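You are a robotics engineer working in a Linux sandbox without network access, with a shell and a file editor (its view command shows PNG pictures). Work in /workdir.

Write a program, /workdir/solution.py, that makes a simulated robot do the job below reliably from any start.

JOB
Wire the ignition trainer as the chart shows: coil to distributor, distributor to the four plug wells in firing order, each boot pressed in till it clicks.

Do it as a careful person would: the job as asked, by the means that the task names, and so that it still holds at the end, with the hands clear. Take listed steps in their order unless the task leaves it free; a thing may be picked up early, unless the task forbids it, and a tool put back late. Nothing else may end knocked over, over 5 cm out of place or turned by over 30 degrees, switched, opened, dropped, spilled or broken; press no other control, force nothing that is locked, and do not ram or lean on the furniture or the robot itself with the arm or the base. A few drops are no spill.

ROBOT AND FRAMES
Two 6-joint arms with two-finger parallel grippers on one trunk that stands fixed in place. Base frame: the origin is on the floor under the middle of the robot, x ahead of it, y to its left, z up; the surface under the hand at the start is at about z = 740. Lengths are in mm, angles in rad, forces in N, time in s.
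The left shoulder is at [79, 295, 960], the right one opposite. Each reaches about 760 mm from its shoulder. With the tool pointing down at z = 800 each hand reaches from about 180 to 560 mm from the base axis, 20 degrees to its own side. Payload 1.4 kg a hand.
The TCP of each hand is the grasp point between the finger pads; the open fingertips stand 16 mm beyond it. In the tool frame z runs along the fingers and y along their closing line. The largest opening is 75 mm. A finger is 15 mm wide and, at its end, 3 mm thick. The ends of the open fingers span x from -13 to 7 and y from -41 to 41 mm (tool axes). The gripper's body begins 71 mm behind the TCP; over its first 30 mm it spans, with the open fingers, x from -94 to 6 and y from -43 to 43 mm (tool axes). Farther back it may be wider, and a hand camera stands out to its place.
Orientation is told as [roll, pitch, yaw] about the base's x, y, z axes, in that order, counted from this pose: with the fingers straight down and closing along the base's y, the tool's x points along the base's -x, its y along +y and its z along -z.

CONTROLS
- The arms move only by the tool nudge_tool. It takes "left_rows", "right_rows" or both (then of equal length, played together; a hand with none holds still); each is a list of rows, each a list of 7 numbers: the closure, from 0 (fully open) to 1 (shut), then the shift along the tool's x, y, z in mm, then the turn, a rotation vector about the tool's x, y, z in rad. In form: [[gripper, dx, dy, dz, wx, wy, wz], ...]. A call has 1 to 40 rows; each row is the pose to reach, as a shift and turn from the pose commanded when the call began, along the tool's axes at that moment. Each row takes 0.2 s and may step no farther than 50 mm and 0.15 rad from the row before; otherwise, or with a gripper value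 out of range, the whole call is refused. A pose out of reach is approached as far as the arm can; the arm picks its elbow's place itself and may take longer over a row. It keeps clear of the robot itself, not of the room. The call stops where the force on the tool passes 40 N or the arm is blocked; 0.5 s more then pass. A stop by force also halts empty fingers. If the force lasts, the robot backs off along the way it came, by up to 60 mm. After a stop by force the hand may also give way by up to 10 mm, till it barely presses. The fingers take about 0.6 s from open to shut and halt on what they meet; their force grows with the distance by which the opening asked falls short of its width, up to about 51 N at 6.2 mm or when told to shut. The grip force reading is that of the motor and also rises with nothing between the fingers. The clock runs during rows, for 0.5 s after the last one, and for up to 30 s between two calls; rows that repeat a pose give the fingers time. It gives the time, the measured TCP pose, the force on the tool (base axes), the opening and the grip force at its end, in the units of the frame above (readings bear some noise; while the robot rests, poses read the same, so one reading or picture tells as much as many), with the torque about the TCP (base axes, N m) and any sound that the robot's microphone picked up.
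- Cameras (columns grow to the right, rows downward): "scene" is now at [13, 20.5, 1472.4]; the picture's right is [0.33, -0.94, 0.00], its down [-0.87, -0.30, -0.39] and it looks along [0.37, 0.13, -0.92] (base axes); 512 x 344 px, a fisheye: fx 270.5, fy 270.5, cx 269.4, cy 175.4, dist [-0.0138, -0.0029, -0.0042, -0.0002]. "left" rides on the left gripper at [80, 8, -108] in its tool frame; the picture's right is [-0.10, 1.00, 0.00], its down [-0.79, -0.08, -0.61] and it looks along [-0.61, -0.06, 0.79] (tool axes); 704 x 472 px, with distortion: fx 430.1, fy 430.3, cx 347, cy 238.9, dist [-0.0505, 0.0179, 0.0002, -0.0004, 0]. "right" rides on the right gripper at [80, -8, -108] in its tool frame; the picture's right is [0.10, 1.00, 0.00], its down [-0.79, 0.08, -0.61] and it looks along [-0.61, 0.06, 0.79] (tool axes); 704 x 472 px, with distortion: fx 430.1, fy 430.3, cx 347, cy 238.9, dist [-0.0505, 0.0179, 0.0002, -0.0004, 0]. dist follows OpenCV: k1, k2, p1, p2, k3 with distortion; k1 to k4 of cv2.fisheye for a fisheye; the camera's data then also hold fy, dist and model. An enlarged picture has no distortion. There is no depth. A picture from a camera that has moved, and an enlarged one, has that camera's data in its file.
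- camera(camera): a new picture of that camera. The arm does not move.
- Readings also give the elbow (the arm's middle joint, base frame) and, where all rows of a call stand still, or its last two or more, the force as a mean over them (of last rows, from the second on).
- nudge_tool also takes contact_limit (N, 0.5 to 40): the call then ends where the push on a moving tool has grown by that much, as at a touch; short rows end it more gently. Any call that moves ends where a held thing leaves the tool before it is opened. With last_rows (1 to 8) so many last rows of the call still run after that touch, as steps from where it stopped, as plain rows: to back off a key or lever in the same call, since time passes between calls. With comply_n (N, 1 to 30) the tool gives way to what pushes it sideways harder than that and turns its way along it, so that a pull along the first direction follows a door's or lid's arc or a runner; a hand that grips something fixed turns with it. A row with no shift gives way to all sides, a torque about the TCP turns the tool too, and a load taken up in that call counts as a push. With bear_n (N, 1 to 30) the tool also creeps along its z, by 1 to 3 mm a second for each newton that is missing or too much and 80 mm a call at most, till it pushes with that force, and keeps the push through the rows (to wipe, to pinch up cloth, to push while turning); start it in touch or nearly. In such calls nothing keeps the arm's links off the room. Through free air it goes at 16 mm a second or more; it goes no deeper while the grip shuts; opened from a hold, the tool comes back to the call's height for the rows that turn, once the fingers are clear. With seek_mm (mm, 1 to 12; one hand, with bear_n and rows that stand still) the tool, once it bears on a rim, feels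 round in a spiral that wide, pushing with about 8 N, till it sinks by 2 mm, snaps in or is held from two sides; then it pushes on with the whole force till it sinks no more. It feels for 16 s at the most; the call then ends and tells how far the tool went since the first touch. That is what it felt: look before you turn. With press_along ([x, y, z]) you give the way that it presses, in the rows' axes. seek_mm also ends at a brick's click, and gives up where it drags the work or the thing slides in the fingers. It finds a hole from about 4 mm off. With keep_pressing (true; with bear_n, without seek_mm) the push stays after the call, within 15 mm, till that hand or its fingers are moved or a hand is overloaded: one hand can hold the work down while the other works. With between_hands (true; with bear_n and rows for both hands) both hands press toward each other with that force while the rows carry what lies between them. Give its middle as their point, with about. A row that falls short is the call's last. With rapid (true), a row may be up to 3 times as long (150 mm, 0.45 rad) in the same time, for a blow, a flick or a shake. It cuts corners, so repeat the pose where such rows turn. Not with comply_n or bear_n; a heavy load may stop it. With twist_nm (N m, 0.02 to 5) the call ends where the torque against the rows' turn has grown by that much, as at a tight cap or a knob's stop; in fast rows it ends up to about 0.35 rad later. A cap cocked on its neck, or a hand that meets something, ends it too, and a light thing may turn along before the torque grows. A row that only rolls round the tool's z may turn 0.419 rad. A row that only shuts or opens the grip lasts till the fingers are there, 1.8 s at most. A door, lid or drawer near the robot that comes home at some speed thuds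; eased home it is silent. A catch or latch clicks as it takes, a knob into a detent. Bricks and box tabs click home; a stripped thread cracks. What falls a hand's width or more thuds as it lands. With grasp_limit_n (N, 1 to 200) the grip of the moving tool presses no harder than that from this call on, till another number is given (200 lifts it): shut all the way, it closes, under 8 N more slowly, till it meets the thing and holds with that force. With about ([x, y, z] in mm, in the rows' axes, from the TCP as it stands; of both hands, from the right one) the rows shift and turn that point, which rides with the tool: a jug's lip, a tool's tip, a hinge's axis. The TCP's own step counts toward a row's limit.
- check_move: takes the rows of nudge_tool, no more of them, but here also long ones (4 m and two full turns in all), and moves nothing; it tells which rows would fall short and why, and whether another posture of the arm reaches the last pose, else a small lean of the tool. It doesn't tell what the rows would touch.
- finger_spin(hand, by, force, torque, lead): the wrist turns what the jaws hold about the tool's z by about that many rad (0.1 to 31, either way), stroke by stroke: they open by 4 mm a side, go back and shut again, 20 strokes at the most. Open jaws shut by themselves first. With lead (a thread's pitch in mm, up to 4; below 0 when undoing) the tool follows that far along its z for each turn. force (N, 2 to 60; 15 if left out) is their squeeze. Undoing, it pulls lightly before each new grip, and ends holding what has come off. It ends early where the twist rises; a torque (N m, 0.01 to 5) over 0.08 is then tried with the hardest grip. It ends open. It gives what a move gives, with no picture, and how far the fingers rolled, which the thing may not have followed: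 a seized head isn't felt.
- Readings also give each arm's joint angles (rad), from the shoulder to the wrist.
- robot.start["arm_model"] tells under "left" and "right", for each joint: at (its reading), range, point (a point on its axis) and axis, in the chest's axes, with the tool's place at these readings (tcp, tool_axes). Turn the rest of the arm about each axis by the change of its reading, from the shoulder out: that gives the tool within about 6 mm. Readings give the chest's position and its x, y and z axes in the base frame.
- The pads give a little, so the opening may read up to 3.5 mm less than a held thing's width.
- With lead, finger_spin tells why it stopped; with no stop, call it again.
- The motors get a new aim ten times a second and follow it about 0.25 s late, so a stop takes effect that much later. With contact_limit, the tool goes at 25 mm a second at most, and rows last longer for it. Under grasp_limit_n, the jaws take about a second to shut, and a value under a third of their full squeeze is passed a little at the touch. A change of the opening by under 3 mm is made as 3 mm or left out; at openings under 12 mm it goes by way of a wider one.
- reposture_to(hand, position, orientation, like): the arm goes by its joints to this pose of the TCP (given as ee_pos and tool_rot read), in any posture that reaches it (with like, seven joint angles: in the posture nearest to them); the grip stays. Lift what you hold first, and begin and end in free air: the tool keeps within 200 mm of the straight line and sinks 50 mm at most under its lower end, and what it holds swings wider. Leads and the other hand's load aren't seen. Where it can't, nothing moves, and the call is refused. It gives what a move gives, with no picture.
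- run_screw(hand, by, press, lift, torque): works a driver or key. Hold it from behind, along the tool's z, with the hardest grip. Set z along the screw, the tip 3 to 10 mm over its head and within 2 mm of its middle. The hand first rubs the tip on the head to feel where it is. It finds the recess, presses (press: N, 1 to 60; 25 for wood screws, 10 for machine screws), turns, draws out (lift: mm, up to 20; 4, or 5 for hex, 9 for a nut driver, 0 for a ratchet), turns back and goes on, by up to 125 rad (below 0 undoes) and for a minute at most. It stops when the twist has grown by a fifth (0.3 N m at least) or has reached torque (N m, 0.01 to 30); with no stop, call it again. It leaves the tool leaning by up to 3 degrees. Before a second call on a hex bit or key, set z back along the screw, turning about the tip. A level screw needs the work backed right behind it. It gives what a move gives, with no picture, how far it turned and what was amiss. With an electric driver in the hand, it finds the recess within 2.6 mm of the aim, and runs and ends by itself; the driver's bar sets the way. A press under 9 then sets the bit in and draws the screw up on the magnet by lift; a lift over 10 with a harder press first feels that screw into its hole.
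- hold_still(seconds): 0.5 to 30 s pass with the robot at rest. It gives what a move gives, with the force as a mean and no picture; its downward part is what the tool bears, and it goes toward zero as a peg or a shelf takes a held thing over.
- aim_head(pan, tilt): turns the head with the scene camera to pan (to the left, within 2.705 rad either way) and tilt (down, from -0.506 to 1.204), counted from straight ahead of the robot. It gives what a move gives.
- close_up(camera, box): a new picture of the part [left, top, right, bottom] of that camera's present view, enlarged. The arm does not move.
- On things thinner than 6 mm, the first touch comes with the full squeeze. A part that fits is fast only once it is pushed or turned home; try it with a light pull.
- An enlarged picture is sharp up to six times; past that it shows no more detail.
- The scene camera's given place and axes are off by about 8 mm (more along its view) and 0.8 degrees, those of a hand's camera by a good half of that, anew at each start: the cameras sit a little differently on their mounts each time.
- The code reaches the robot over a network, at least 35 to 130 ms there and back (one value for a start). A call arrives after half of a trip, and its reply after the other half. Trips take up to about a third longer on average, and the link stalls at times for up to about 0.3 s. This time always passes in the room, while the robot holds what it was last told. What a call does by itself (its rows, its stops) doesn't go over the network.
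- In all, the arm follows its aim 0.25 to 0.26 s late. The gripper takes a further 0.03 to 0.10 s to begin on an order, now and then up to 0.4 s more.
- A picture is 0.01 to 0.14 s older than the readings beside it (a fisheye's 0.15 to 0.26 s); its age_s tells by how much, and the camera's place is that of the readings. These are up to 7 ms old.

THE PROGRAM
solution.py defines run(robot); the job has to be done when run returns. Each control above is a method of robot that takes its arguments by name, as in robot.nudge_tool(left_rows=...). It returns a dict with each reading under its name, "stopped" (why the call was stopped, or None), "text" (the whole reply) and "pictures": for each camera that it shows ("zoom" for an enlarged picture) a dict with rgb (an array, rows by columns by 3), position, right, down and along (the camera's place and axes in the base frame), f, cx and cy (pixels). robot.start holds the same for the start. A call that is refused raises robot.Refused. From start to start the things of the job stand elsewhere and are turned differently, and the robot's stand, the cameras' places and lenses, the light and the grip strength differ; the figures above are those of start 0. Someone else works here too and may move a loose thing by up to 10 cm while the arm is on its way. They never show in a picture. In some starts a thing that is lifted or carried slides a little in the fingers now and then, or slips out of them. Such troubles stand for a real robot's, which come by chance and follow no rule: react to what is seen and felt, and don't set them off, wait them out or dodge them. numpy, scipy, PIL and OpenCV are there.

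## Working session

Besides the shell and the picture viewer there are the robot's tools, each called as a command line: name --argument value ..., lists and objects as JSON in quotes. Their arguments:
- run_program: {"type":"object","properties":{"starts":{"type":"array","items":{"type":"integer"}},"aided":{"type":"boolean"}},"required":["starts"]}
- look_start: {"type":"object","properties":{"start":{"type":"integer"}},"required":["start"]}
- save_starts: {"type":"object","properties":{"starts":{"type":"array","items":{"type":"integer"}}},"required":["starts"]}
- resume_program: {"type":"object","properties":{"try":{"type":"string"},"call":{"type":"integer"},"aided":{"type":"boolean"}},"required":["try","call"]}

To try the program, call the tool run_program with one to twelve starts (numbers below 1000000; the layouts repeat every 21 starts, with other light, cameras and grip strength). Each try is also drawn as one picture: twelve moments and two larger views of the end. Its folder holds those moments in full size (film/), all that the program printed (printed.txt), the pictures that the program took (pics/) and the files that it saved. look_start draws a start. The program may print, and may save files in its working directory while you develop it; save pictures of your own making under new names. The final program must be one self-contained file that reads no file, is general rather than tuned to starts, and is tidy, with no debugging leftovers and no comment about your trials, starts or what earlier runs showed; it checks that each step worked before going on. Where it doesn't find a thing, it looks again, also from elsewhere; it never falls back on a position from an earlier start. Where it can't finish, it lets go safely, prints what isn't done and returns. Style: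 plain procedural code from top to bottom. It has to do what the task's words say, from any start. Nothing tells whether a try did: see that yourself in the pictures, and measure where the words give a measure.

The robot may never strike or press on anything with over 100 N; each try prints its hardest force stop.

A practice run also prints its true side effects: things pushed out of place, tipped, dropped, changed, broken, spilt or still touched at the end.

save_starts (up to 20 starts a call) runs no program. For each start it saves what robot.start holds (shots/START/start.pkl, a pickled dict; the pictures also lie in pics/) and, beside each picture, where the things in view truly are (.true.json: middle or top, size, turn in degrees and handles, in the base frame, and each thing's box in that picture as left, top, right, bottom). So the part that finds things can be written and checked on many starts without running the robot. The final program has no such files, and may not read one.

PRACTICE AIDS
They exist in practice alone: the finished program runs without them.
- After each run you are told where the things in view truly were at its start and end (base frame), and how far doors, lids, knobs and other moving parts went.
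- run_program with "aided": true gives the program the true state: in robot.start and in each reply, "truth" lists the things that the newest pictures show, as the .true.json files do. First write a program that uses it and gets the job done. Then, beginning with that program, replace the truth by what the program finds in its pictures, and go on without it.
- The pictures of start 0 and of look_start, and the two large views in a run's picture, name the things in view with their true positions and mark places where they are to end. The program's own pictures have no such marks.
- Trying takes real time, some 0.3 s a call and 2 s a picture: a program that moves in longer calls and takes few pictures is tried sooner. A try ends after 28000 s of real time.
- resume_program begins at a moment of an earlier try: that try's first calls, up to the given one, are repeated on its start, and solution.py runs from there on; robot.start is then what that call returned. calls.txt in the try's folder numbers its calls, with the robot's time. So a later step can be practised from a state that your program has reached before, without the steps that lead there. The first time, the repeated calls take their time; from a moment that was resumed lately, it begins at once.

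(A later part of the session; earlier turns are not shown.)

```bash
cd /workdir && cat parts/40_motion* parts/55_look*
```

```text
# ---------------------------------------------------------------- moving the arms

JOINT_STIFFNESS = np.array([80.0, 80, 80, 10, 10, 10])  # N m per rad
JOINT_PLAY = np.array([6, 11, 9, 10, 8, 6]) / 1000  # lead (rad) at which a joint overcomes its friction
MOST_DROOP = np.array([40, 50, 50, 130, 130, 80]) / 1000
STAND = np.array([(0, 0, 165, 400, 0, 900), (-20, 0, 0, 0, 90, 1500)], float)  # the robot's deck and mast


class Trouble(Exception):
    """A step has not worked."""


def new_arm(reply, hand):
    """What is known of an arm. Its grip is sound if the lead can be wired from it.

    Its slack is, for each joint, the droop and the play under its aim."""
    q = solve(hand, *read_pose(reply, hand))[0]
    return SimpleNamespace(aim=q, closure=0.0, held=None, lead=None, sound=False, least_opening=0.0, socket=None,
                           errors=np.zeros(19), cov=np.diag(ARM_SPREAD ** 2), calibration=None, view=None,
                           slack=np.c_[np.zeros(6), JOINT_PLAY],
                           slack_cov=np.tile(np.diag([0.005, 0.002]) ** 2, (6, 1, 1)))


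def readings(job, hand):
    return solve(hand, *read_pose(job.reply, hand))[0]


def posture(job, hand):
    """The true joint angles."""
    q = readings(job, hand)
    return q + misreading(hand, q, job.arms[hand].errors)


def tool_pose(job, hand):
    return true_tool(hand, readings(job, hand), job.arms[hand].errors)


def opening_of(job, hand):
    return job.reply[hand + "_gripper_width"]


def reach(job, hand, p, R):
    """The true joint angles for tool poses in the world, and their room (rad) to the limits."""
    errors = job.arms[hand].errors
    return solve(hand, p - errors[10:13], R, errors[:6])


def ask(job, control, **arguments):
    """Use a control of the robot, and note if a boot was heard to snap in or to pop out."""
    reply = control(**arguments)
    job.heard |= {sound for line in reply["text"].splitlines() for sound in ("snap", "pop")
                  if line.startswith("heard") and sound in line}
    return reply


def send(job, aims):
    """Play rows of joint aims, as many for each hand. Tells whether they all ran."""
    lead_in = max(rows_between(hand, job.arms[hand].aim, rows[0], 44) for hand, rows in aims.items())
    aims = {hand: np.vstack([np.linspace(job.arms[hand].aim, rows[0], 2 + int(lead_in))[1:-1], rows])
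            for hand, rows in aims.items()}
    for first in range(0, len(next(iter(aims.values()))), 40):
        rows, ends = {}, {}
        for hand, all_aims in aims.items():
            arm = job.arms[hand]
            chunk = np.clip(all_aims[first:first + 40], JOINT_LOW + 0.01, JOINT_HIGH - 0.01)
            p0, R0 = chain(hand, arm.aim)[:2]
            rows[hand + "_rows"] = [[arm.closure, *((p - p0) @ R0).tolist(), *turn_of(R0.T @ R).tolist()]
                                    for p, R in zip(*chain(hand, chunk)[:2])]
            ends[hand] = chunk[-1]
        job.reply = ask(job, job.robot.nudge_tool, **rows)
        cut_short = job.reply["stopped"] or "short by" in job.reply["text"]
        for hand, end in ends.items():
            job.arms[hand].aim = end
        for hand in SIDE if job.reply["stopped"] else aims if cut_short else ():
            rest_here(job, hand)
        for hand, arm in job.arms.items():
            if arm.held and opening_of(job, hand) < arm.least_opening:
                arm.held = None
                raise Trouble(f"a boot has slipped out of the {hand} hand")
        if cut_short:
            return False
    return True


def rest_here(job, hand):
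    """After a stop, make the pose that the arm has reached its aim."""
    job.arms[hand].aim = readings(job, hand)
    try:
        job.reply = ask(job, job.robot.reposture_to, hand=hand, position=job.reply[hand + "_ee_pos"],
                        orientation=job.reply[hand + "_tool_rot"], like=job.reply[hand + "_joint angles"])
    except job.robot.Refused as refusal:
        print(f"The {hand} arm stays as it is: {refusal}")


def learn_slack(arm, before, aims, after):
    """Follow each joint's droop and play from where it came to rest under the aims."""
    for j in range(6):
        (droop, play), q, last = arm.slack[j], before[j], None
        for aim in aims[:, j]:
            if abs(aim - droop - q) > play - 1e-5:
                last = aim, np.sign(aim - droop - q)
                q = aim - droop - play * last[1]
        arm.slack_cov[j] += np.diag([0.0005 ** 2 + (0.002 * size(after - before)) ** 2, 0.0002 ** 2])
        if last is not None:
            H, surprise = np.array([1, last[1]]), np.clip(q - after[j], -0.025, 0.025)
            arm.slack_cov[j, 0, 0] += (0.5 * surprise) ** 2
            gain = arm.slack_cov[j] @ H / (H @ arm.slack_cov[j] @ H + 0.004 ** 2)
            arm.slack[j] += gain * surprise
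            arm.slack_cov[j] -= np.outer(gain, H @ arm.slack_cov[j])
    wound, play = aims[-1] - after, 1.1 * arm.slack[:, 1]
    arm.slack[:, 0] = np.clip(arm.slack[:, 0], wound - play, wound + play)
    arm.slack = np.clip(arm.slack, np.c_[-MOST_DROOP, 0.3 * JOINT_PLAY], np.c_[MOST_DROOP, 2.2 * JOINT_PLAY])


def rows_between(hand, a, b, pace):
    p, R = chain(hand, np.linspace(a, b, 5))[:2]
    swing = max(size(turn_of(R[k].T @ R[k + 1])) for k in range(4))
    return 4 * max(size(np.diff(p, axis=0)).max() / pace, swing / min(0.09, pace / 250))


def follow(job, paths, pace=30, free=True, ease=1, rest=2):
    """Take the hands through postures, each joint's aim leading by its slack. Tells if they got through.

    pace is in mm a row, and it is reached and left over ease rows."""
    lengths = {}
    for hand, path in paths.items():
        path = np.vstack([posture(job, hand), path])
        steps = [rows_between(hand, a, b, pace) + 1e-6 for a, b in itertools.pairwise(path)]
        lengths[hand] = path, np.r_[0, np.cumsum(steps)]
    count = int(np.ceil(max(along[-1] for _, along in lengths.values())))
    shares = np.r_[0, np.cumsum(np.convolve(np.ones(count), np.hanning(ease + 2)[1:-1]))]
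    aims, before = {}, {hand: readings(job, hand) for hand in paths}
    for hand, (path, along) in lengths.items():
        arm, at = job.arms[hand], along[-1] * shares / shares[-1]
        rows = np.stack([np.interp(at, along, joint) for joint in path.T], 1)
        rows = np.array([q - misreading(hand, q - misreading(hand, q, arm.errors), arm.errors) for q in rows])
        lead = arm.slack[:, 1] * np.clip(np.diff(rows, axis=0) / np.diff(shares / shares[-1])[:, None] / 0.0012, -1, 1)
        lead = np.vstack([lead] + [lead[-1]] * rest + [0 * lead[-1]])
        aims[hand] = np.vstack([rows[1:]] + [rows[-1]] * (rest + 1)) + arm.slack[:, 0] + lead
    done = send(job, aims)
    if done and free:
        for hand in paths:
            learn_slack(job.arms[hand], before[hand], aims[hand], readings(job, hand))
    return done


def straight(job, hand, p, R, start=None):
    """Postures along a straight line to a tool pose, and their least room."""
    p0, R0 = start or tool_pose(job, hand)
    swing = turn_of(R @ R0.T)
    share = np.linspace(0, 1, 2 + int(size(p - p0) / 15 + size(swing) / 0.1))[1:]
    q, room = reach(job, hand, p0 + share[:, None] * (p - p0), about(unit(swing), share * size(swing)) @ R0)
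    return q, room.min()


def glide(job, hand, p, R, pace=20, free=True):
    path, room = straight(job, hand, p, R)
    return room > 0 and follow(job, {hand: path}, pace, free)


def settle(job, hand, p, R, within=0.8, tries=4):
    """Bring the tool closely to a pose nearby."""
    for _ in range(tries):
        now, axes = tool_pose(job, hand)
        if size(now - p) < within and size(turn_of(axes.T @ R)) < within / 80:
            break
        glide(job, hand, p, R, 10)
    return size(tool_pose(job, hand)[0] - p)


def set_fingers(job, hand, opening):
    arm = job.arms[hand]
    arm.closure = float(np.clip(1 - opening / 75, 0, 1))
    send(job, {hand: np.array([arm.aim] * 4)})


# ---------------------------------------------------------------- keeping clear

def hand_balls(hand, opening):
    """Balls (x, y, z, radius) that fill the hand, in the tool's frame; the fingers' come first."""
    ridge = [(6.5 - t / 2, t / 2, z, t / 2) for z, t in ((14.5, 3), (4, 5), (-8, 7), (-24, 13), (-40, 19), (-54, 25))]
    slant = [(x + 2, 2, z - 1, 2) for x, _, z in FINGER_SLANT[[0, 2, 3, 4, 5]]] + [(-50, 5, -56, 5)]
    fingers = [(x, s * (y + opening / 2), z, r) for x, y, z, r in ridge + slant for s in (1, -1)]
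    body = [(x, y, -86, 20) for x in (-76, -44, -12) for y in (-25, 25)]
    y = 8 * SIDE[hand]
    return np.array(fingers + body + [(-44, 0, -128, 38), (45, y, -110, 10), (84, y, -113, 18)])


def arm_balls(job, hand, q, opening=None, held=None):
    """Places and radii of balls that fill the hand, a boot in it and the forearm, at postures q."""
    balls = hand_balls(hand, opening_of(job, hand) if opening is None else opening)
    if held:
        balls = np.vstack([balls, [(*held.tip - back * held.axis, r) for back, r in ((5, 5), (22, 9))]])
    p, R, joints, _ = chain(hand, q)
    share = np.linspace(0, 1, 5)[:, None]
    forearm = joints[..., 2:3, :] + share * (joints[..., 3:4, :] - joints[..., 2:3, :])
    places = np.concatenate([p[..., None, :] + balls[:, :3] @ np.swapaxes(R, -1, -2), forearm, joints[..., 4:5, :]], -2)
    return places + job.arms[hand].errors[10:13], np.r_[balls[:, 3], [38] * 6]


def solids_of(job, wide=False):
    """The trainer with the boots that are in it, and the chart behind it; wide adds the cords' arches."""
    arches = [(0, SOCKETS[name][1], 20, 70, 30, 985) for name in job.seated if wide]
    return np.vstack([with_boots(job.seated), (300, -150, 200, 700, 0, 1015), *arches])


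def room_around(job, hand, q, opening=None, wide=False):
    """How far (mm) the arm stays from the table, and from all else, at postures q."""
    places, radii = arm_balls(job, hand, q, opening, job.arms[hand].held)
    others, other_radii = arm_balls(job, OTHER[hand], posture(job, OTHER[hand]))
    big = other_radii > 4
    gaps = [gap_to(STAND, places), (size(places[..., None, :] - others[big]) - other_radii[big]).min(-1) - 12]
    if job.site:
        gaps.append(gap_to(solids_of(job, wide), to_trainer(job.site, places)))
    return (places[..., 2] - radii).min(-1) - TABLE, (np.min(gaps, 0) - radii).min(-1)


def travel(job, hand, p, R, pace=36):
    """Take the hand to a pose by a way that keeps clear, over and around what is between."""
    start, (goal, room) = posture(job, hand), reach(job, hand, p, R)
    if room < 0:
        raise Trouble(f"a pose is out of the {hand} arm's reach")
    s, stops = SIDE[hand], [start, goal]
    places = [(at + UP * up - X * back, axes) for at, axes in (tool_pose(job, hand), (p, R))
              for up, back in ((50, 0), (110, 0), (170, 0), (30, 70), (100, 90), (170, 90))]
    places += [(np.array([300, s * y, 980]), tool_axes(0, 0.3)) for y in (150, 300, 450)]
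    stops += [q for q, room in (reach(job, hand, *place) for place in places) if room > 0.02]
    costs, share = np.zeros((len(stops), len(stops))), np.linspace(0, 1, 12)[:, None]
    for a, b in itertools.combinations(range(len(stops)), 2):
        way = stops[a] + share * (stops[b] - stops[a])
        length = 0.25 + size(stops[b] - stops[a])
        table, hard = room_around(job, hand, way)
        soft = np.minimum(room_around(job, hand, way, wide=True)[1], table - 20)
        costs[a, b] = length * (1 + np.mean(np.clip(25 - soft, 0, 60)) / 6 + np.mean(np.clip(20 - hard, 0, 60)) / 2)
        costs[a, b] += 3 * np.clip(6 - min(table[1:].min(), hard[1:].min()), 0, 60)
    before = dijkstra(costs, directed=False, indices=0, return_predecessors=True)[1]
    way = [1]
    while before[way[0]] > 0:
        way.insert(0, before[way[0]])
    if not follow(job, {hand: [stops[k] for k in way]}, pace, ease=12 if job.arms[hand].held else 1):
        raise Trouble(f"the {hand} arm was stopped on its way")


def park(job, hand):
    """Take the hand out to its side, where it hides nothing from the scene camera."""
    place = np.array([170, SIDE[hand] * 580, 990])
    if size(tool_pose(job, hand)[0] - place) > 30:
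        travel(job, hand, place, tool_axes(SIDE[hand] * 1.0, 0.15))


# ---------------------------------------------------------------- taking pictures

def scene_picture(job, point=None, half=45):
    """The scene camera's picture, whole or enlarged around a point, with the camera's error taken off."""
    if point is None:
        job.scene = picture = ask(job, job.robot.camera, camera="scene")["pictures"]["scene"]
    else:
        pixel = project(nudged_camera(job.scene, job.scene_error), point)
        picture = enlarged(job, "scene", job.scene, pixel, (half, half))
    return nudged_camera(prepared(picture), job.scene_error)


def enlarged(job, camera, whole, pixel, half):
    height, width = whole["rgb"].shape[:2]
    middle = np.clip(pixel, half, np.subtract((width, height), half))
    box = [int(round(v)) for v in (*(middle - half), *(middle + half))]
    return ask(job, job.robot.close_up, camera=camera, box=box)["pictures"]["zoom"]


def hand_picture(job, hand, around=None):
    """A hand camera's picture, whole or enlarged around a point in the tool's frame."""
    arm = job.arms[hand]
    if around is None:
        arm.view = picture = ask(job, job.robot.camera, camera=hand)["pictures"][hand]
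    else:
        picture = enlarged(job, hand, arm.view, project(placed(arm.view, *mount(hand, arm.errors)), around), (117, 78))
    picture = prepared(picture)
    picture["joints"] = joints_at_picture(hand, picture)
    in_tool = placed(picture, *mount(hand, arm.errors))
    picture["hidden"] = blotted(in_tool, finger_bodies(opening_of(job, hand)), 7)
    return picture


# ---------------------------------------------------------------- finding the leads

FLAT_FROM, FLAT_SIZE = np.array([110.0, 400, TABLE + BOOT_RADIUS]), (392, 1100)  # far left corner; rows, columns
COVERED = 0.73  # the share of its light that a cord keeps at most where something lies on it


def flat_view(site, cams):
    """Pictures of the scene camera joined into one that looks straight down, a pixel to the mm."""
    eye, (rows, columns) = cams[0]["position"], FLAT_SIZE
    down, right, f = (FLAT_FROM - to_trainer(site, eye)) * (1, 1, -1)
    view = placed({"f": f, "cx": right, "cy": down}, eye, -site.axes.T[[1, 0, 2]])
    points = at_height(view, np.stack(np.meshgrid(np.arange(columns), np.arange(rows)), -1), FLAT_FROM[2])
    rgb, best = np.zeros((rows, columns, 3), np.float32), np.zeros((rows, columns))
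    for cam in cams:
        pixels = project(cam, points)
        inside = np.minimum(pixels, np.subtract(cam["rgb"].shape[1::-1], 1) - pixels).min(-1)
        rgb = np.where((inside > best)[..., None], sample(cam["rgb"].astype(np.float32), pixels), rgb)
        best = np.maximum(best, inside)
    table = np.median(rgb[200:][best[200:] > 0], 0)
    rgb[best == 0] = table
    cast = np.log(table + 20)
    return tinted(prepared(dict(view, rgb=rgb.astype(np.uint8))), cast - cast.mean())


def resting_places(site, cam, pixels):
    """Where things seen at these pixels are, if they lie on the table or on the trainer."""
    heights = np.arange(860, TABLE + BOOT_RADIUS - 1, -3.0)
    places = at_height(cam, pixels[:, None], heights[:, None])
    lands = gap_to(TRAINER_SOLIDS, to_trainer(site, places - BOOT_RADIUS * UP)) < 0
    lands[:, -1] = True
    return places[np.arange(len(pixels)), lands.argmax(1)]


def cord_ends(cam, colour, reach, step):
    """Pixels of dark rubber that have the cord's colour within reach (px)."""
    near = cv2.dilate(cam[colour], np.ones((2 * reach + 1,) * 2, np.uint8))
    return step * np.argwhere(((near > 0.6) & (cam["rubber"] > 0.6))[::step, ::step])[:, ::-1].astype(float)


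def loose_boots(site, view):
    """The boots that lie about, the surest first."""
    found, ways = [], heading(np.linspace(0, 2 * np.pi, 60, endpoint=False))
    for kind, colour in (("short", "blue"), ("short", "red"), ("long", "red")):
        pixels = cord_ends(view, colour, 8, 2)
        backs = np.repeat(resting_places(site, view, pixels), len(ways), 0)
        axes = np.tile(ways, (len(pixels), 1))
        likely = np.flatnonzero([sample(view[colour], project(view, (back - 10 * ways)[:, None]))[:, 0] > 0.5
                                 for back in backs[::len(ways)]])
        for chunk in np.array_split(likely, 1 + len(likely) // 20000) if len(likely) else ():
            tips = backs[chunk] + BOOTS[kind][2] * axes[chunk]
            merit = boot_merit([view], new_boot(kind, colour, tips, axes[chunk]))
            found += [(m, new_boot(kind, colour, *pose)) for m, *pose in zip(merit, tips, axes[chunk]) if m > 0.25]
    boots, taken = [], np.zeros((1, 1, 3))
    for _, boot in sorted(found, key=lambda entry: -entry[0]):
        if np.mean(size(np.linspace(boot.back, boot.tip, 6) - taken).min(0) < 12) < 0.5:
            boots.append(fit_boot([view], boot, np.array([2, 2, 0.1, 0.01, 0.01, 0.07])))
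            taken = np.vstack([taken, np.linspace(boots[-1].back, boots[-1].tip, 12)[:, None]])
    return boots


def trace_cords(view, boots, colour):
    """For each two boots, the best lit way between them along cords of this colour, and under other things.

    Its dips are the places where it gets dark, as a cord does where something lies on it."""
    from_cord = ndimage.distance_transform_edt(np.maximum(view["red"], view["blue"]) < 0.5)
    ends = project(view, [boot.back - 10 * boot.axis for boot in boots])[:, ::-1]
    ends = np.clip(np.round(ends).astype(int), 1, np.subtract(FLAT_SIZE, 2))
    way = (from_cord < 4) | (from_cord < 28) & (view["rubber"] > 0.5)
    way[tuple(ends.T)], way[[0, -1]], way[:, [0, -1]] = True, False, False
    nodes, index, cords = np.argwhere(way), np.cumsum(way).reshape(way.shape) - 1, {}
    beside = nodes + np.array([(0, 1), (1, 0), (1, 1), (1, -1)])[:, None]
    step, a = np.nonzero(way[beside[..., 0], beside[..., 1]])
    b, ends = index[tuple(beside[step, a].T)], index[tuple(ends.T)]
    glow = view["smooth"][way] @ ((1, -1, 0) if colour == "red" else (-1, 0, 1))
    glow /= np.percentile(np.r_[glow[view[colour][way] > 0.5], 100], 85)
    costs = size(nodes[a] - nodes[b]) * (1 + 4 * np.clip(2 - glow[a] - glow[b], 0, 2))
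    graph = coo_matrix((costs, (a, b)), (len(nodes),) * 2)
    before = dijkstra(graph, directed=False, indices=ends, return_predecessors=True)[1]
    for first, second in itertools.permutations(range(len(boots)), 2):
        path = [ends[first]]
        while before[second, path[-1]] >= 0:
            path.append(before[second, path[-1]])
        if len(path) > 100:
            pixels = ndimage.gaussian_filter1d(nodes[path, ::-1].astype(float), 3, axis=0, mode="nearest")
            shade = glow[path] / ndimage.maximum_filter1d(np.maximum(glow[path], 0.1), 61)
            runs, count = ndimage.label(ndimage.minimum_filter1d(shade[8:-8], 25) < COVERED)
            dips = [8 + np.where(runs == run + 1, shade[8:-8], 1).argmin() for run in range(count)]
            cords[first, second] = SimpleNamespace(pixels=pixels, dips=pixels[dips], shown=np.mean(glow[path] > 0.4),
                                                   length=(size(np.diff(pixels, axis=0)).sum() + 14) / 1.017)
    return cords


def boot_for(socket):
    """The kind and the colour of the boot that belongs in a socket."""
    return "long" if "well" in socket else "short", "blue" if socket in ("coil", "centre") else "red"


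def sort_out(site, view, boots, leads):
    """Give each boot its odds of belonging to each of the leads, by the lengths of the cords between.

    Tells how each lead lies: the places along it, and those where it passes under something."""
    cords, choices = {colour: trace_cords(view, boots, colour) for colour in ("red", "blue")}, []
    for lead in leads:
        (left, colour), (right, _) = (boot_for(socket) for socket in LEADS[lead][1:])
        options = [(0.002 * boot.merit, None, a) for a, boot in enumerate(boots)
                   if boot.colour == colour and boot.kind in (left, right)]
        for (a, b), cord in cords[colour].items():
            if (boots[a].kind, boots[b].kind) == (left, right):
                doubt = 6 + 2 * np.sum(resting_places(site, view, cord.pixels[::10])[:, 2] > 770)
                weight = boots[a].merit * boots[b].merit * cord.shown ** 6 * 0.3 ** len(cord.dips) * 6 / doubt
                options.append((weight / (1 + ((cord.length - LEADS[lead][0]) / doubt) ** 2) ** 1.5, cord, a, b))
        choices.append(sorted(options, key=lambda option: -option[0])[:8] + [(0.0005, None)])
    odds, guesses = np.zeros((len(boots), len(leads))), []
    for choice in itertools.product(*choices):
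        used = [k for option in choice for k in option[2:]]
        if len(set(used)) == len(used):
            guesses.append((np.prod([option[0] for option in choice]), choice))
            for column, option in enumerate(choice):
                odds[list(option[2:]), column] += guesses[-1][0]
    for boot, row in zip(boots, odds / sum(weight for weight, _ in guesses)):
        boot.odds = dict(zip(leads, row))
    lying = {}
    for lead, (_, cord, *ends) in zip(leads, max(guesses, key=lambda guess: guess[0])[1]):
        if ends:
            places, dips = np.linspace(boots[ends[0]].tip, boots[ends[0]].back, 6), np.zeros((0, 3))
            if cord:
                along = resting_places(site, view, np.vstack([cord.dips, cord.pixels[::10]]))
                dips, along = np.split(along, [len(cord.dips)])
                places = np.vstack([places, along, np.linspace(boots[ends[1]].back, boots[ends[1]].tip, 6)])
            lying[lead] = SimpleNamespace(places=places, dips=dips)
    return lying


def times_under(lying, lead, other):
    """At how many places a lead goes under something where the other lead passes."""
    if lead == other or lead not in lying:
        return 0
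    return np.sum(size(lying[other].places - lying[lead].dips[:, None]).min(1) < 18)


def crossings(a, b):
    """How often two lines of places cross, as seen from above."""
    def straddled(p, q):
        return np.diff(np.cross(np.diff(p, axis=0)[:, None], q - p[:-1, None])[..., 2] > 0, axis=1)

    return np.sum(straddled(a, b) & straddled(b, a).T)


def uppermost(lying, lead):
    """The top one of the leads that lie on this one, or itself; and with it the lead that it may be twisted with."""
    pile = [lead]
    while above := [other for other in lying if other not in pile and times_under(lying, pile[-1], other)]:
        pile.append(min(above, key=lambda other: len(lying[other].dips)))
    top = pile[-1]
    for other in lying.keys() - {top} if top in lying else ():
        count, below = crossings(lying[top].places, lying[other].places), times_under(lying, other, top)
        if count and (below and times_under(lying, top, other) or count % 2 == 0 and below < 2):
            return [top, other]
    return [top]


def survey(job):
    """A flat view of the table with the hands out of the way, and the loose boots in it."""
    for hand in SIDE:
        park(job, hand)
    scene_picture(job)
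    view = flat_view(job.site, [scene_picture(job, to_world(job.site, (-130, y, 745)), 62)
                                for y in (230, -10, -250, -500)])
    seated = project(view, [mouth_of(job, socket) + up * UP for socket in job.seated for up in (10, 30, 50)] or [-UP])
    boots = [boot for boot in loose_boots(job.site, view)
             if boot.merit > 0.3 and size(seated - project(view, boot.back)).min() > 22]
    job.lying = sort_out(job.site, view, boots, leads_left(job)) if boots else {}
    log("survey", [f"{b.kind[0]}{b.merit:.1f}:{max(b.odds,key=b.odds.get)[-1]}{max(b.odds.values()):.1f}" for b in boots], {lead[-1]: len(way.dips) for lead, way in job.lying.items() if len(way.dips)}, keep=view)
    return view, boots
```

```bash
cd /workdir && cat parts/60_take*
```

```text
# ---------------------------------------------------------------- taking a boot

# The angle between the fingers and a boot. Its tip then is in the hand camera's view, and its cord
# passes the fingers' slides.
GRIP_SLANT, HANGING_SLANT = 1.07, 1.17
GRIP_BACK = {"short": 30.0, "long": 39.0, "cord": 110.0}  # from the tip to where the fingers hold
GRIP_DEPTH = 9.0  # of the boot's axis beyond the TCP
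STAND_OFF = 65.0


def grip_pose(boot, approach, slant, by_cord=False):
    """The tool's pose on a boot or its cord, for one or many directions (square to the boot) from which it comes.

    With a slant below zero the hand is turned round, its camera on the side of the cord."""
    z = np.cos(slant) * boot.axis + abs(np.sin(slant)) * approach
    x = np.sin(slant) * boot.axis - np.sign(slant) * np.cos(slant) * approach
    back, depth = (GRIP_BACK["cord"], 4.0) if by_cord else (GRIP_BACK[boot.kind], GRIP_DEPTH)
    return boot.tip - back * boot.axis - depth * z, np.stack([x, np.cross(z, x), z], -1)


def in_fingers(boot, p, R):
    """The boot in the frame of a tool that shuts on it at this pose."""
    return new_boot(boot.kind, boot.colour, (boot.tip - p) @ R * (1, 0, 1), unit(boot.axis @ R * (1, 0, 1)))


def plan_grip(job, hand, boot, liked, slants):
    """The cost, approach and slant of the best way to take a boot, near the approach that is liked."""
    swings, plans = np.linspace(-np.pi, np.pi, 36, endpoint=False), []
    approaches = about(boot.axis, swings) @ across(liked, boot.axis)
    for slant in slants:
        p, R = grip_pose(boot, approaches, slant)
        q, room = reach(job, hand, p - np.array([0, 0.5, 1])[:, None, None] * STAND_OFF * R[..., 2], R[None])
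        table, other = room_around(job, hand, q, 31)
        cords = room_around(job, hand, q, 31, wide=True)[1].min(0)
        room, table, other = room.min(0), table.min(0), other.min(0)
        costs = (np.abs(swings) + 2 * abs(slant - slants[0]) + 8 * np.clip(0.15 - room, 0, 1)
                 + 0.4 * np.clip(1 - table, 0, 99) + 0.1 * np.clip(15 - other, 0, 99)
                 + 0.05 * np.clip(5 - cords, 0, 99))
        costs[(room < 0.03) | (table < -5) | (other < 0)] = np.inf
        plans.append((costs.min(), approaches[costs.argmin()], slant))
    return min(plans, key=lambda plan: plan[0])


def boot_picture(job, hand):
    return tinted(hand_camera(hand, hand_picture(job, hand), job.arms[hand].errors))


def close_on(job, hand, boot, approach, slant, deeper=0.0, by_cord=False):
    """Go in from the stand-off and shut the fingers on the boot, or on the cord behind it."""
    p, R = grip_pose(boot, across(approach, boot.axis), slant, by_cord)
    least, most = (2, 9) if by_cord else (7.5, 19)
    settle(job, hand, p - 26 * R[:, 2], R, 1.5, 2)
    glide(job, hand, p + deeper * R[:, 2], R, 5, free=False)
    at, axes = tool_pose(job, hand)
    log("at grip", (at - p) @ R, turn_of(R.T @ axes))
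    set_fingers(job, hand, 0)
    log("opening", opening_of(job, hand), job.reply[hand + "_finger_force"])
    if not least < opening_of(job, hand) < most:
        set_fingers(job, hand, opening_of(job, hand) + 30)
        glide(job, hand, p - STAND_OFF * R[:, 2], R)
        raise Trouble(f"the {hand} hand has missed a boot")
    job.arms[hand].held, job.arms[hand].least_opening = in_fingers(boot, at, axes), least


def measure_held(job, hand, pictures, afresh):
    """Measure how the boot lies in the hand: afresh, or where it can have moved by little."""
    arm = job.arms[hand]
    cams = [placed(picture, *mount(hand, arm.errors)) for picture in pictures]
    spread = np.array([6, 1.5, 7, 0.15, 0.05, 0.08] if afresh else [1.5, 0.7, 1.5, 0.05, 0.03, 0.02])
    held = fit_held(cams, arm.held, np.clip(1 - opening_of(job, hand) / 16, 0, 1), spread)
    log("held", hand, held.merit, held.tip, np.degrees(np.arctan2(held.axis[0], held.axis[2])), held.axis[1], held.narrowed, opening_of(job, hand), keep=(cams[0], held) if afresh else None)
    if held.merit < 0.4:
        raise Trouble(f"the boot is not seen in the {hand} hand")
    arm.held = held


def held_pictures(job, hand, whole):
    """An enlarged picture of the held boot's tip, after a whole one if that is asked for."""
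    held = job.arms[hand].held
    return [hand_picture(job, hand, around) for around in [None] * whole + [held.tip + (16 - BOOTS[held.kind][0]) * held.axis]]


def without_boot(job, hand, picture):
    held, cam = job.arms[hand].held, placed(picture, *mount(hand, job.arms[hand].errors))
    nose, radius, length = BOOTS[held.kind]
    parts = [np.vstack([arc(held.tip - back * held.axis, r, ANY, RING, Y, np.cross(held.axis, Y))[:, 0] for back in ends])
             for r, ends in ((radius, (0, nose)), (BOOT_RADIUS, (nose, length)))]
    return dict(picture, hidden=picture["hidden"] | blotted(cam, parts, 7))


def well_held(job, hand):
    """Measure the held boot, and tell whether it lies in the fingers so that it can be plugged in."""
    try:
        measure_held(job, hand, held_pictures(job, hand, True), afresh=True)
    except Trouble:
        return False
    held = job.arms[hand].held
    grip = held.tip[0] / held.axis[0]
    depth, behind = held.tip[2] - grip * held.axis[2], grip - GRIP_BACK[held.kind]
    log("grip", hand, depth, behind)
    return -12 < depth < 19 and -8 < behind < 15 and 0.8 < np.arccos(held.axis[2]) < 1.3


def take_lying(job, hand, boot, approach, slant):
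    p, R = grip_pose(boot, approach, slant)
    set_fingers(job, hand, 31)
    travel(job, hand, p - STAND_OFF * R[:, 2], R)
    cam = boot_picture(job, hand)
    seen = fit_boot([cam], boot, np.array([6, 6, 4, 0.07, 0.07, 0.08]))
    log("lying", hand, seen.merit, seen.tip - boot.tip, seen.axis, boot.axis, keep=(cam, seen))
    if seen.merit < 0.4:
        raise Trouble("a boot is no longer where it was")
    close_on(job, hand, seen, approach, slant)
    at, axes = tool_pose(job, hand)
    glide(job, hand, at + 50 * UP, axes)


# ---------------------------------------------------------------- holding a lead up

HOIST_PITCH = 0.45  # by which the held boot points down
# How the free boot hangs then. For a cord's length: how far its back is beside and below the held
# boot's back, and how it leans.
HANGING = np.array([(240, 190, 127, 0.5), (280, 187, 186, 0.3), (370, 175, 286, 0.12), (490, 155, 419, 0.03),
                    (590, 140, 520, 0.0)])


def held_boot(job, hand):
    """The boot that a hand holds, in the world."""
    (p, R), held = tool_pose(job, hand), job.arms[hand].held
    return new_boot(held.kind, held.colour, p + R @ held.tip, R @ held.axis)


def holding_axes(held, axis, approach):
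    """The tool's axes at which the held boot has this axis, the fingers coming along approach."""
    inward = across(UP, held.axis)
    return (np.stack(np.broadcast_arrays(axis, approach, np.cross(axis, approach)), -1)
            @ np.array([held.axis, inward, np.cross(held.axis, inward)]))


def plan_hoist(job, hand, place, side):
    """The best way to hold the lead so that the back of its free boot hangs at the place, the hand to this side.

    Gives the cost, the tool's pose and that boot's axis."""
    arm, swings, plans = job.arms[hand], np.arange(-2.4, 2.5, 0.15), []
    aside, below, lean = (np.interp(LEADS[arm.lead][0], HANGING[:, 0], column) for column in HANGING.T[1:])
    for bearing in np.arange(0.3, 2.6, 0.2):
        outward = heading(side * bearing)
        axis = np.cos(HOIST_PITCH) * outward - np.sin(HOIST_PITCH) * UP
        R = holding_axes(arm.held, axis, about(axis, swings) @ across(-UP, axis))
        p = place + aside * outward + below * UP - R @ arm.held.back
        q, room = reach(job, hand, p, R)
        costs = (2 * abs(bearing - 1.45) + 0.3 * np.abs(swings) + 6 * np.clip(0.25 - room, 0, 9) + 20 * (room < 0.04)
                 + 0.03 * np.clip(40 - np.minimum(*room_around(job, hand, q, wide=True)), 0, 999))
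        plans.append((costs.min(), p[costs.argmin()], R[costs.argmin()], -np.sin(lean) * outward - np.cos(lean) * UP))
    return min(plans, key=lambda plan: plan[0])


def hoist(job, hand, places, side):
    """Hold the lead up with its free boot at the first of the places that suits the arm. Gives that boot's axis."""
    plans = [plan_hoist(job, hand, np.array(place), side) for place in places]
    _, p, R, axis = plans[np.argmin([plan[0] + 0.6 * rank for rank, plan in enumerate(plans)])]
    log("hoist", _, p, axis, R[:, 2], reach(job, hand, p, R)[1])
    travel(job, hand, p, R, 24)
    return axis


def spot_boot(cam, expected, spread):
    """The boot in a hand picture that is most like the expected one, within about spread (mm) of it."""
    depth, dice = (expected.back - cam["position"]) @ cam["along"], np.random.default_rng(0)
    pixels = cord_ends(cam, expected.colour, int(9 * cam["f"] / depth), 3)
    pixels = pixels[size(pixels - project(cam, expected.back)) < 1.2 * spread * cam["f"] / depth]
    if not len(pixels):
        return None
    sights = ray(cam, pixels[dice.integers(len(pixels), size=30000)])
    ranges = size(expected.back - cam["position"]) + spread * dice.uniform(-1, 1, (len(sights), 1))
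    axes = unit(expected.axis + 0.25 * dice.standard_normal(sights.shape))
    tips = cam["position"] + ranges * sights + BOOTS[expected.kind][2] * axes
    best = boot_merit([cam], new_boot(expected.kind, expected.colour, tips, axes)).argmax()
    sideways = across(axes[best], sights[best])
    axis = unit(sideways + sights[best] * (expected.axis @ sights[best]) / size(np.cross(expected.axis, sights[best])))
    boot = fit_boot([cam], new_boot(expected.kind, expected.colour, tips[best], axis), np.r_[[8.0] * 3, [0.1] * 3])
    log("spot", boot.merit, boot.back - expected.back, boot.axis, keep=(cam, boot))
    return boot if boot.merit > 0.45 else None


def look_at(job, hand, point, azimuth, distance):
    """Bring the hand to where its camera sees the point from the side, from near this azimuth."""
    options = [(abs(swing) + abs(tilt - 0.95), tool_axes(azimuth + swing, tilt))
               for swing in np.arange(-0.6, 0.61, 0.15) for tilt in (0.5, 0.75, 0.95)]
    costs, R = (np.array(part) for part in zip(*options))
    p = point - R @ (mount(hand, job.arms[hand].errors)[0] + distance * unit([-0.45, 0, 0.89]))
    q, room = reach(job, hand, p, R)
    costs += 10 * np.clip(0.12 - room, 0, 9) + 0.05 * np.clip(30 - np.minimum(*room_around(job, hand, q)), 0, 999)
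    travel(job, hand, p[costs.argmin()], R[costs.argmin()])


def take_hanging(job, hand, boot, by_cord=False):
    """Take a boot that hangs in the air, coming along the table's edge with nothing dark behind it."""
    cost, approach, slant = plan_grip(job, hand, boot, heading(-1.6 * SIDE[hand]), (HANGING_SLANT,))
    if not np.isfinite(cost):
        raise Trouble("a hanging boot is out of reach")
    p, R = grip_pose(boot, approach, slant)
    travel(job, hand, p - STAND_OFF * R[:, 2], R)
    sightings = []
    for _ in range(12):
        seen = spot_boot(boot_picture(job, hand), boot, 45)
        if not seen:
            raise Trouble("a hanging boot was lost from view")
        sightings.append(seen)
        tips = np.array([each.tip for each in sightings[-3:]])
        swing = size(tips - tips.mean(0)).max()
        log("hanging", swing, job.reply["time"])
        if swing < 2.5 and len(sightings) == 3:
            break
        if swing >= 2.5:
            sightings = []
        job.reply = ask(job, job.robot.hold_still, seconds=0.5 if sightings else min(1 + swing, 12))
    else:
        raise Trouble("a hanging boot does not come to rest")
    boot = new_boot(boot.kind, boot.colour, tips.mean(0), unit(sum(each.axis for each in sightings)))
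    log("final", boot.back, boot.axis)
    close_on(job, hand, boot, approach, slant + 0.1 * by_cord, -3, by_cord)


def let_go(job, hand, distance=STAND_OFF, opening=30):
    job.arms[hand].held = None
    set_fingers(job, hand, opening)
    p, R = tool_pose(job, hand)
    glide(job, hand, p - distance * R[:, 2], R)


RUN_IN = 70.0  # by which a lead is dragged straight as it is laid down


def owner_of(lead, boot, hand):
    """The hand that is to plug in a boot of this lead; this hand, if either will do."""
    return hand if boot.kind == boot_for(sockets_of(lead)[hand])[0] else OTHER[hand]


def plan_laying(job, hand, held, lead):
    """The best way to lay a lead out straight in front of the trainer, clear of those that are wired before it.

    Gives the cost, the tool's pose as it lets go, and the direction from there to the free end."""
    length, owner, order = LEADS[lead][0], owner_of(lead, held, hand), leads_left(job)
    s = SIDE[owner]
    x, y, angle = np.array(list(itertools.product(range(-210, -100, 15), range(-570, 340, 30),
                                                  np.linspace(-0.24, 0.24, 9)))).T
    backs = to_world(job.site, np.c_[x, y, 0 * x + TABLE + BOOT_RADIUS + 5])
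    angle = angle + job.site.yaw + s * np.pi / 2
    lines = backs[:, None] - heading(angle)[:, None] * np.linspace(-60, length + 60 + RUN_IN, 24)[:, None]
    outside = np.maximum(np.abs(to_trainer(job.site, lines)[..., :2] - (-150, -125)) - (45, 505), 0)
    costs = (0.15 * size(outside).max(1) + np.abs(lines[:, 12, 1]) / 300
             + 0.03 * np.clip(-390 - s * lines[:, -1, 1], 0, 999))
    for other, way in job.lying.items():
        if other != lead and other in order:
            weight = 12 if other == order[0] else 4 if order.index(other) < order.index(lead) else 1.5
            costs += weight * np.clip((38 - cKDTree(way.places).query(lines)[0].min(1)) / 22, 0, 1)
    k, bend, swing = np.array(list(itertools.product(range(len(x)), np.arange(0, 1.7, 0.4), (-0.4, 0, 0.4)))).T
    k = k.astype(int)
    axes = heading(angle[k] + s * bend)
    boots = new_boot(held.kind, held.colour, backs[k] + BOOTS[held.kind][2] * axes, axes)
    R = holding_axes(held, axes, np.sin(swing)[:, None] * np.cross(UP, axes) - np.cos(swing)[:, None] * UP)
    p = boots.tip - R @ held.tip
    (q, room), (_, grip_room) = reach(job, hand, p, R), reach(job, owner, *grip_pose(boots, -UP, GRIP_SLANT))
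    costs = (costs[k] + 5 * bend + 2 * np.abs(swing) + 30 * np.clip(0.2 - np.minimum(room, grip_room), 0, 9)
             + 0.15 * np.clip(-215 - to_trainer(job.site, boots.tip)[:, 0], 0, 999))
    best = np.argsort(costs)[:300]
    table, other = room_around(job, hand, q[best], 30)
    costs = costs[best] + 0.2 * np.clip(15 - other, 0, 99) + 0.4 * np.clip(-table, 0, 99)
    best = best[costs.argmin()]
    return costs.min(), p[best], R[best], -heading(angle[k[best]])


def lay_down(job, hand):
    """Let the held lead's free end down on the table, drag it straight and let go of it."""
    held, lead = job.arms[hand].held, job.arms[hand].lead
    s = SIDE[owner_of(lead, held, hand)]
    _, p, R, way = plan_laying(job, hand, held, lead)
    x, y, _z = p + R @ held.back + (LEADS[lead][0] + RUN_IN) * way
    log("lay", _, to_trainer(job.site, p + R @ held.back), way, R @ held.axis, R[:, 2])
    hoist(job, hand, [(x, s * (max(s * y, -330) + nearer), z) for nearer, z in
                      ((0, 840), (30, 810), (90, 810), (160, 810), (240, 810))], s)
    at, axes = tool_pose(job, hand)
    midway = at + (p - at) * (0.6, 0.6, 0.4), turn(turn_of(R @ axes.T) / 2) @ axes
    (first, room), (second, more_room) = straight(job, hand, *midway), straight(job, hand, p + 25 * UP, R, midway)
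    path = np.vstack([first, second])
    if min(room, more_room, room_around(job, hand, path, wide=True)[1].min()) < 0 or not follow(job, {hand: path}, 16):
        travel(job, hand, p + 25 * UP, R, 16)
    glide(job, hand, p, R, 10, free=False)
    let_go(job, hand)
    job.lying[lead] = SimpleNamespace(places=p + np.arange(-40, LEADS[lead][0] + 80, 10)[:, None] * way)
```

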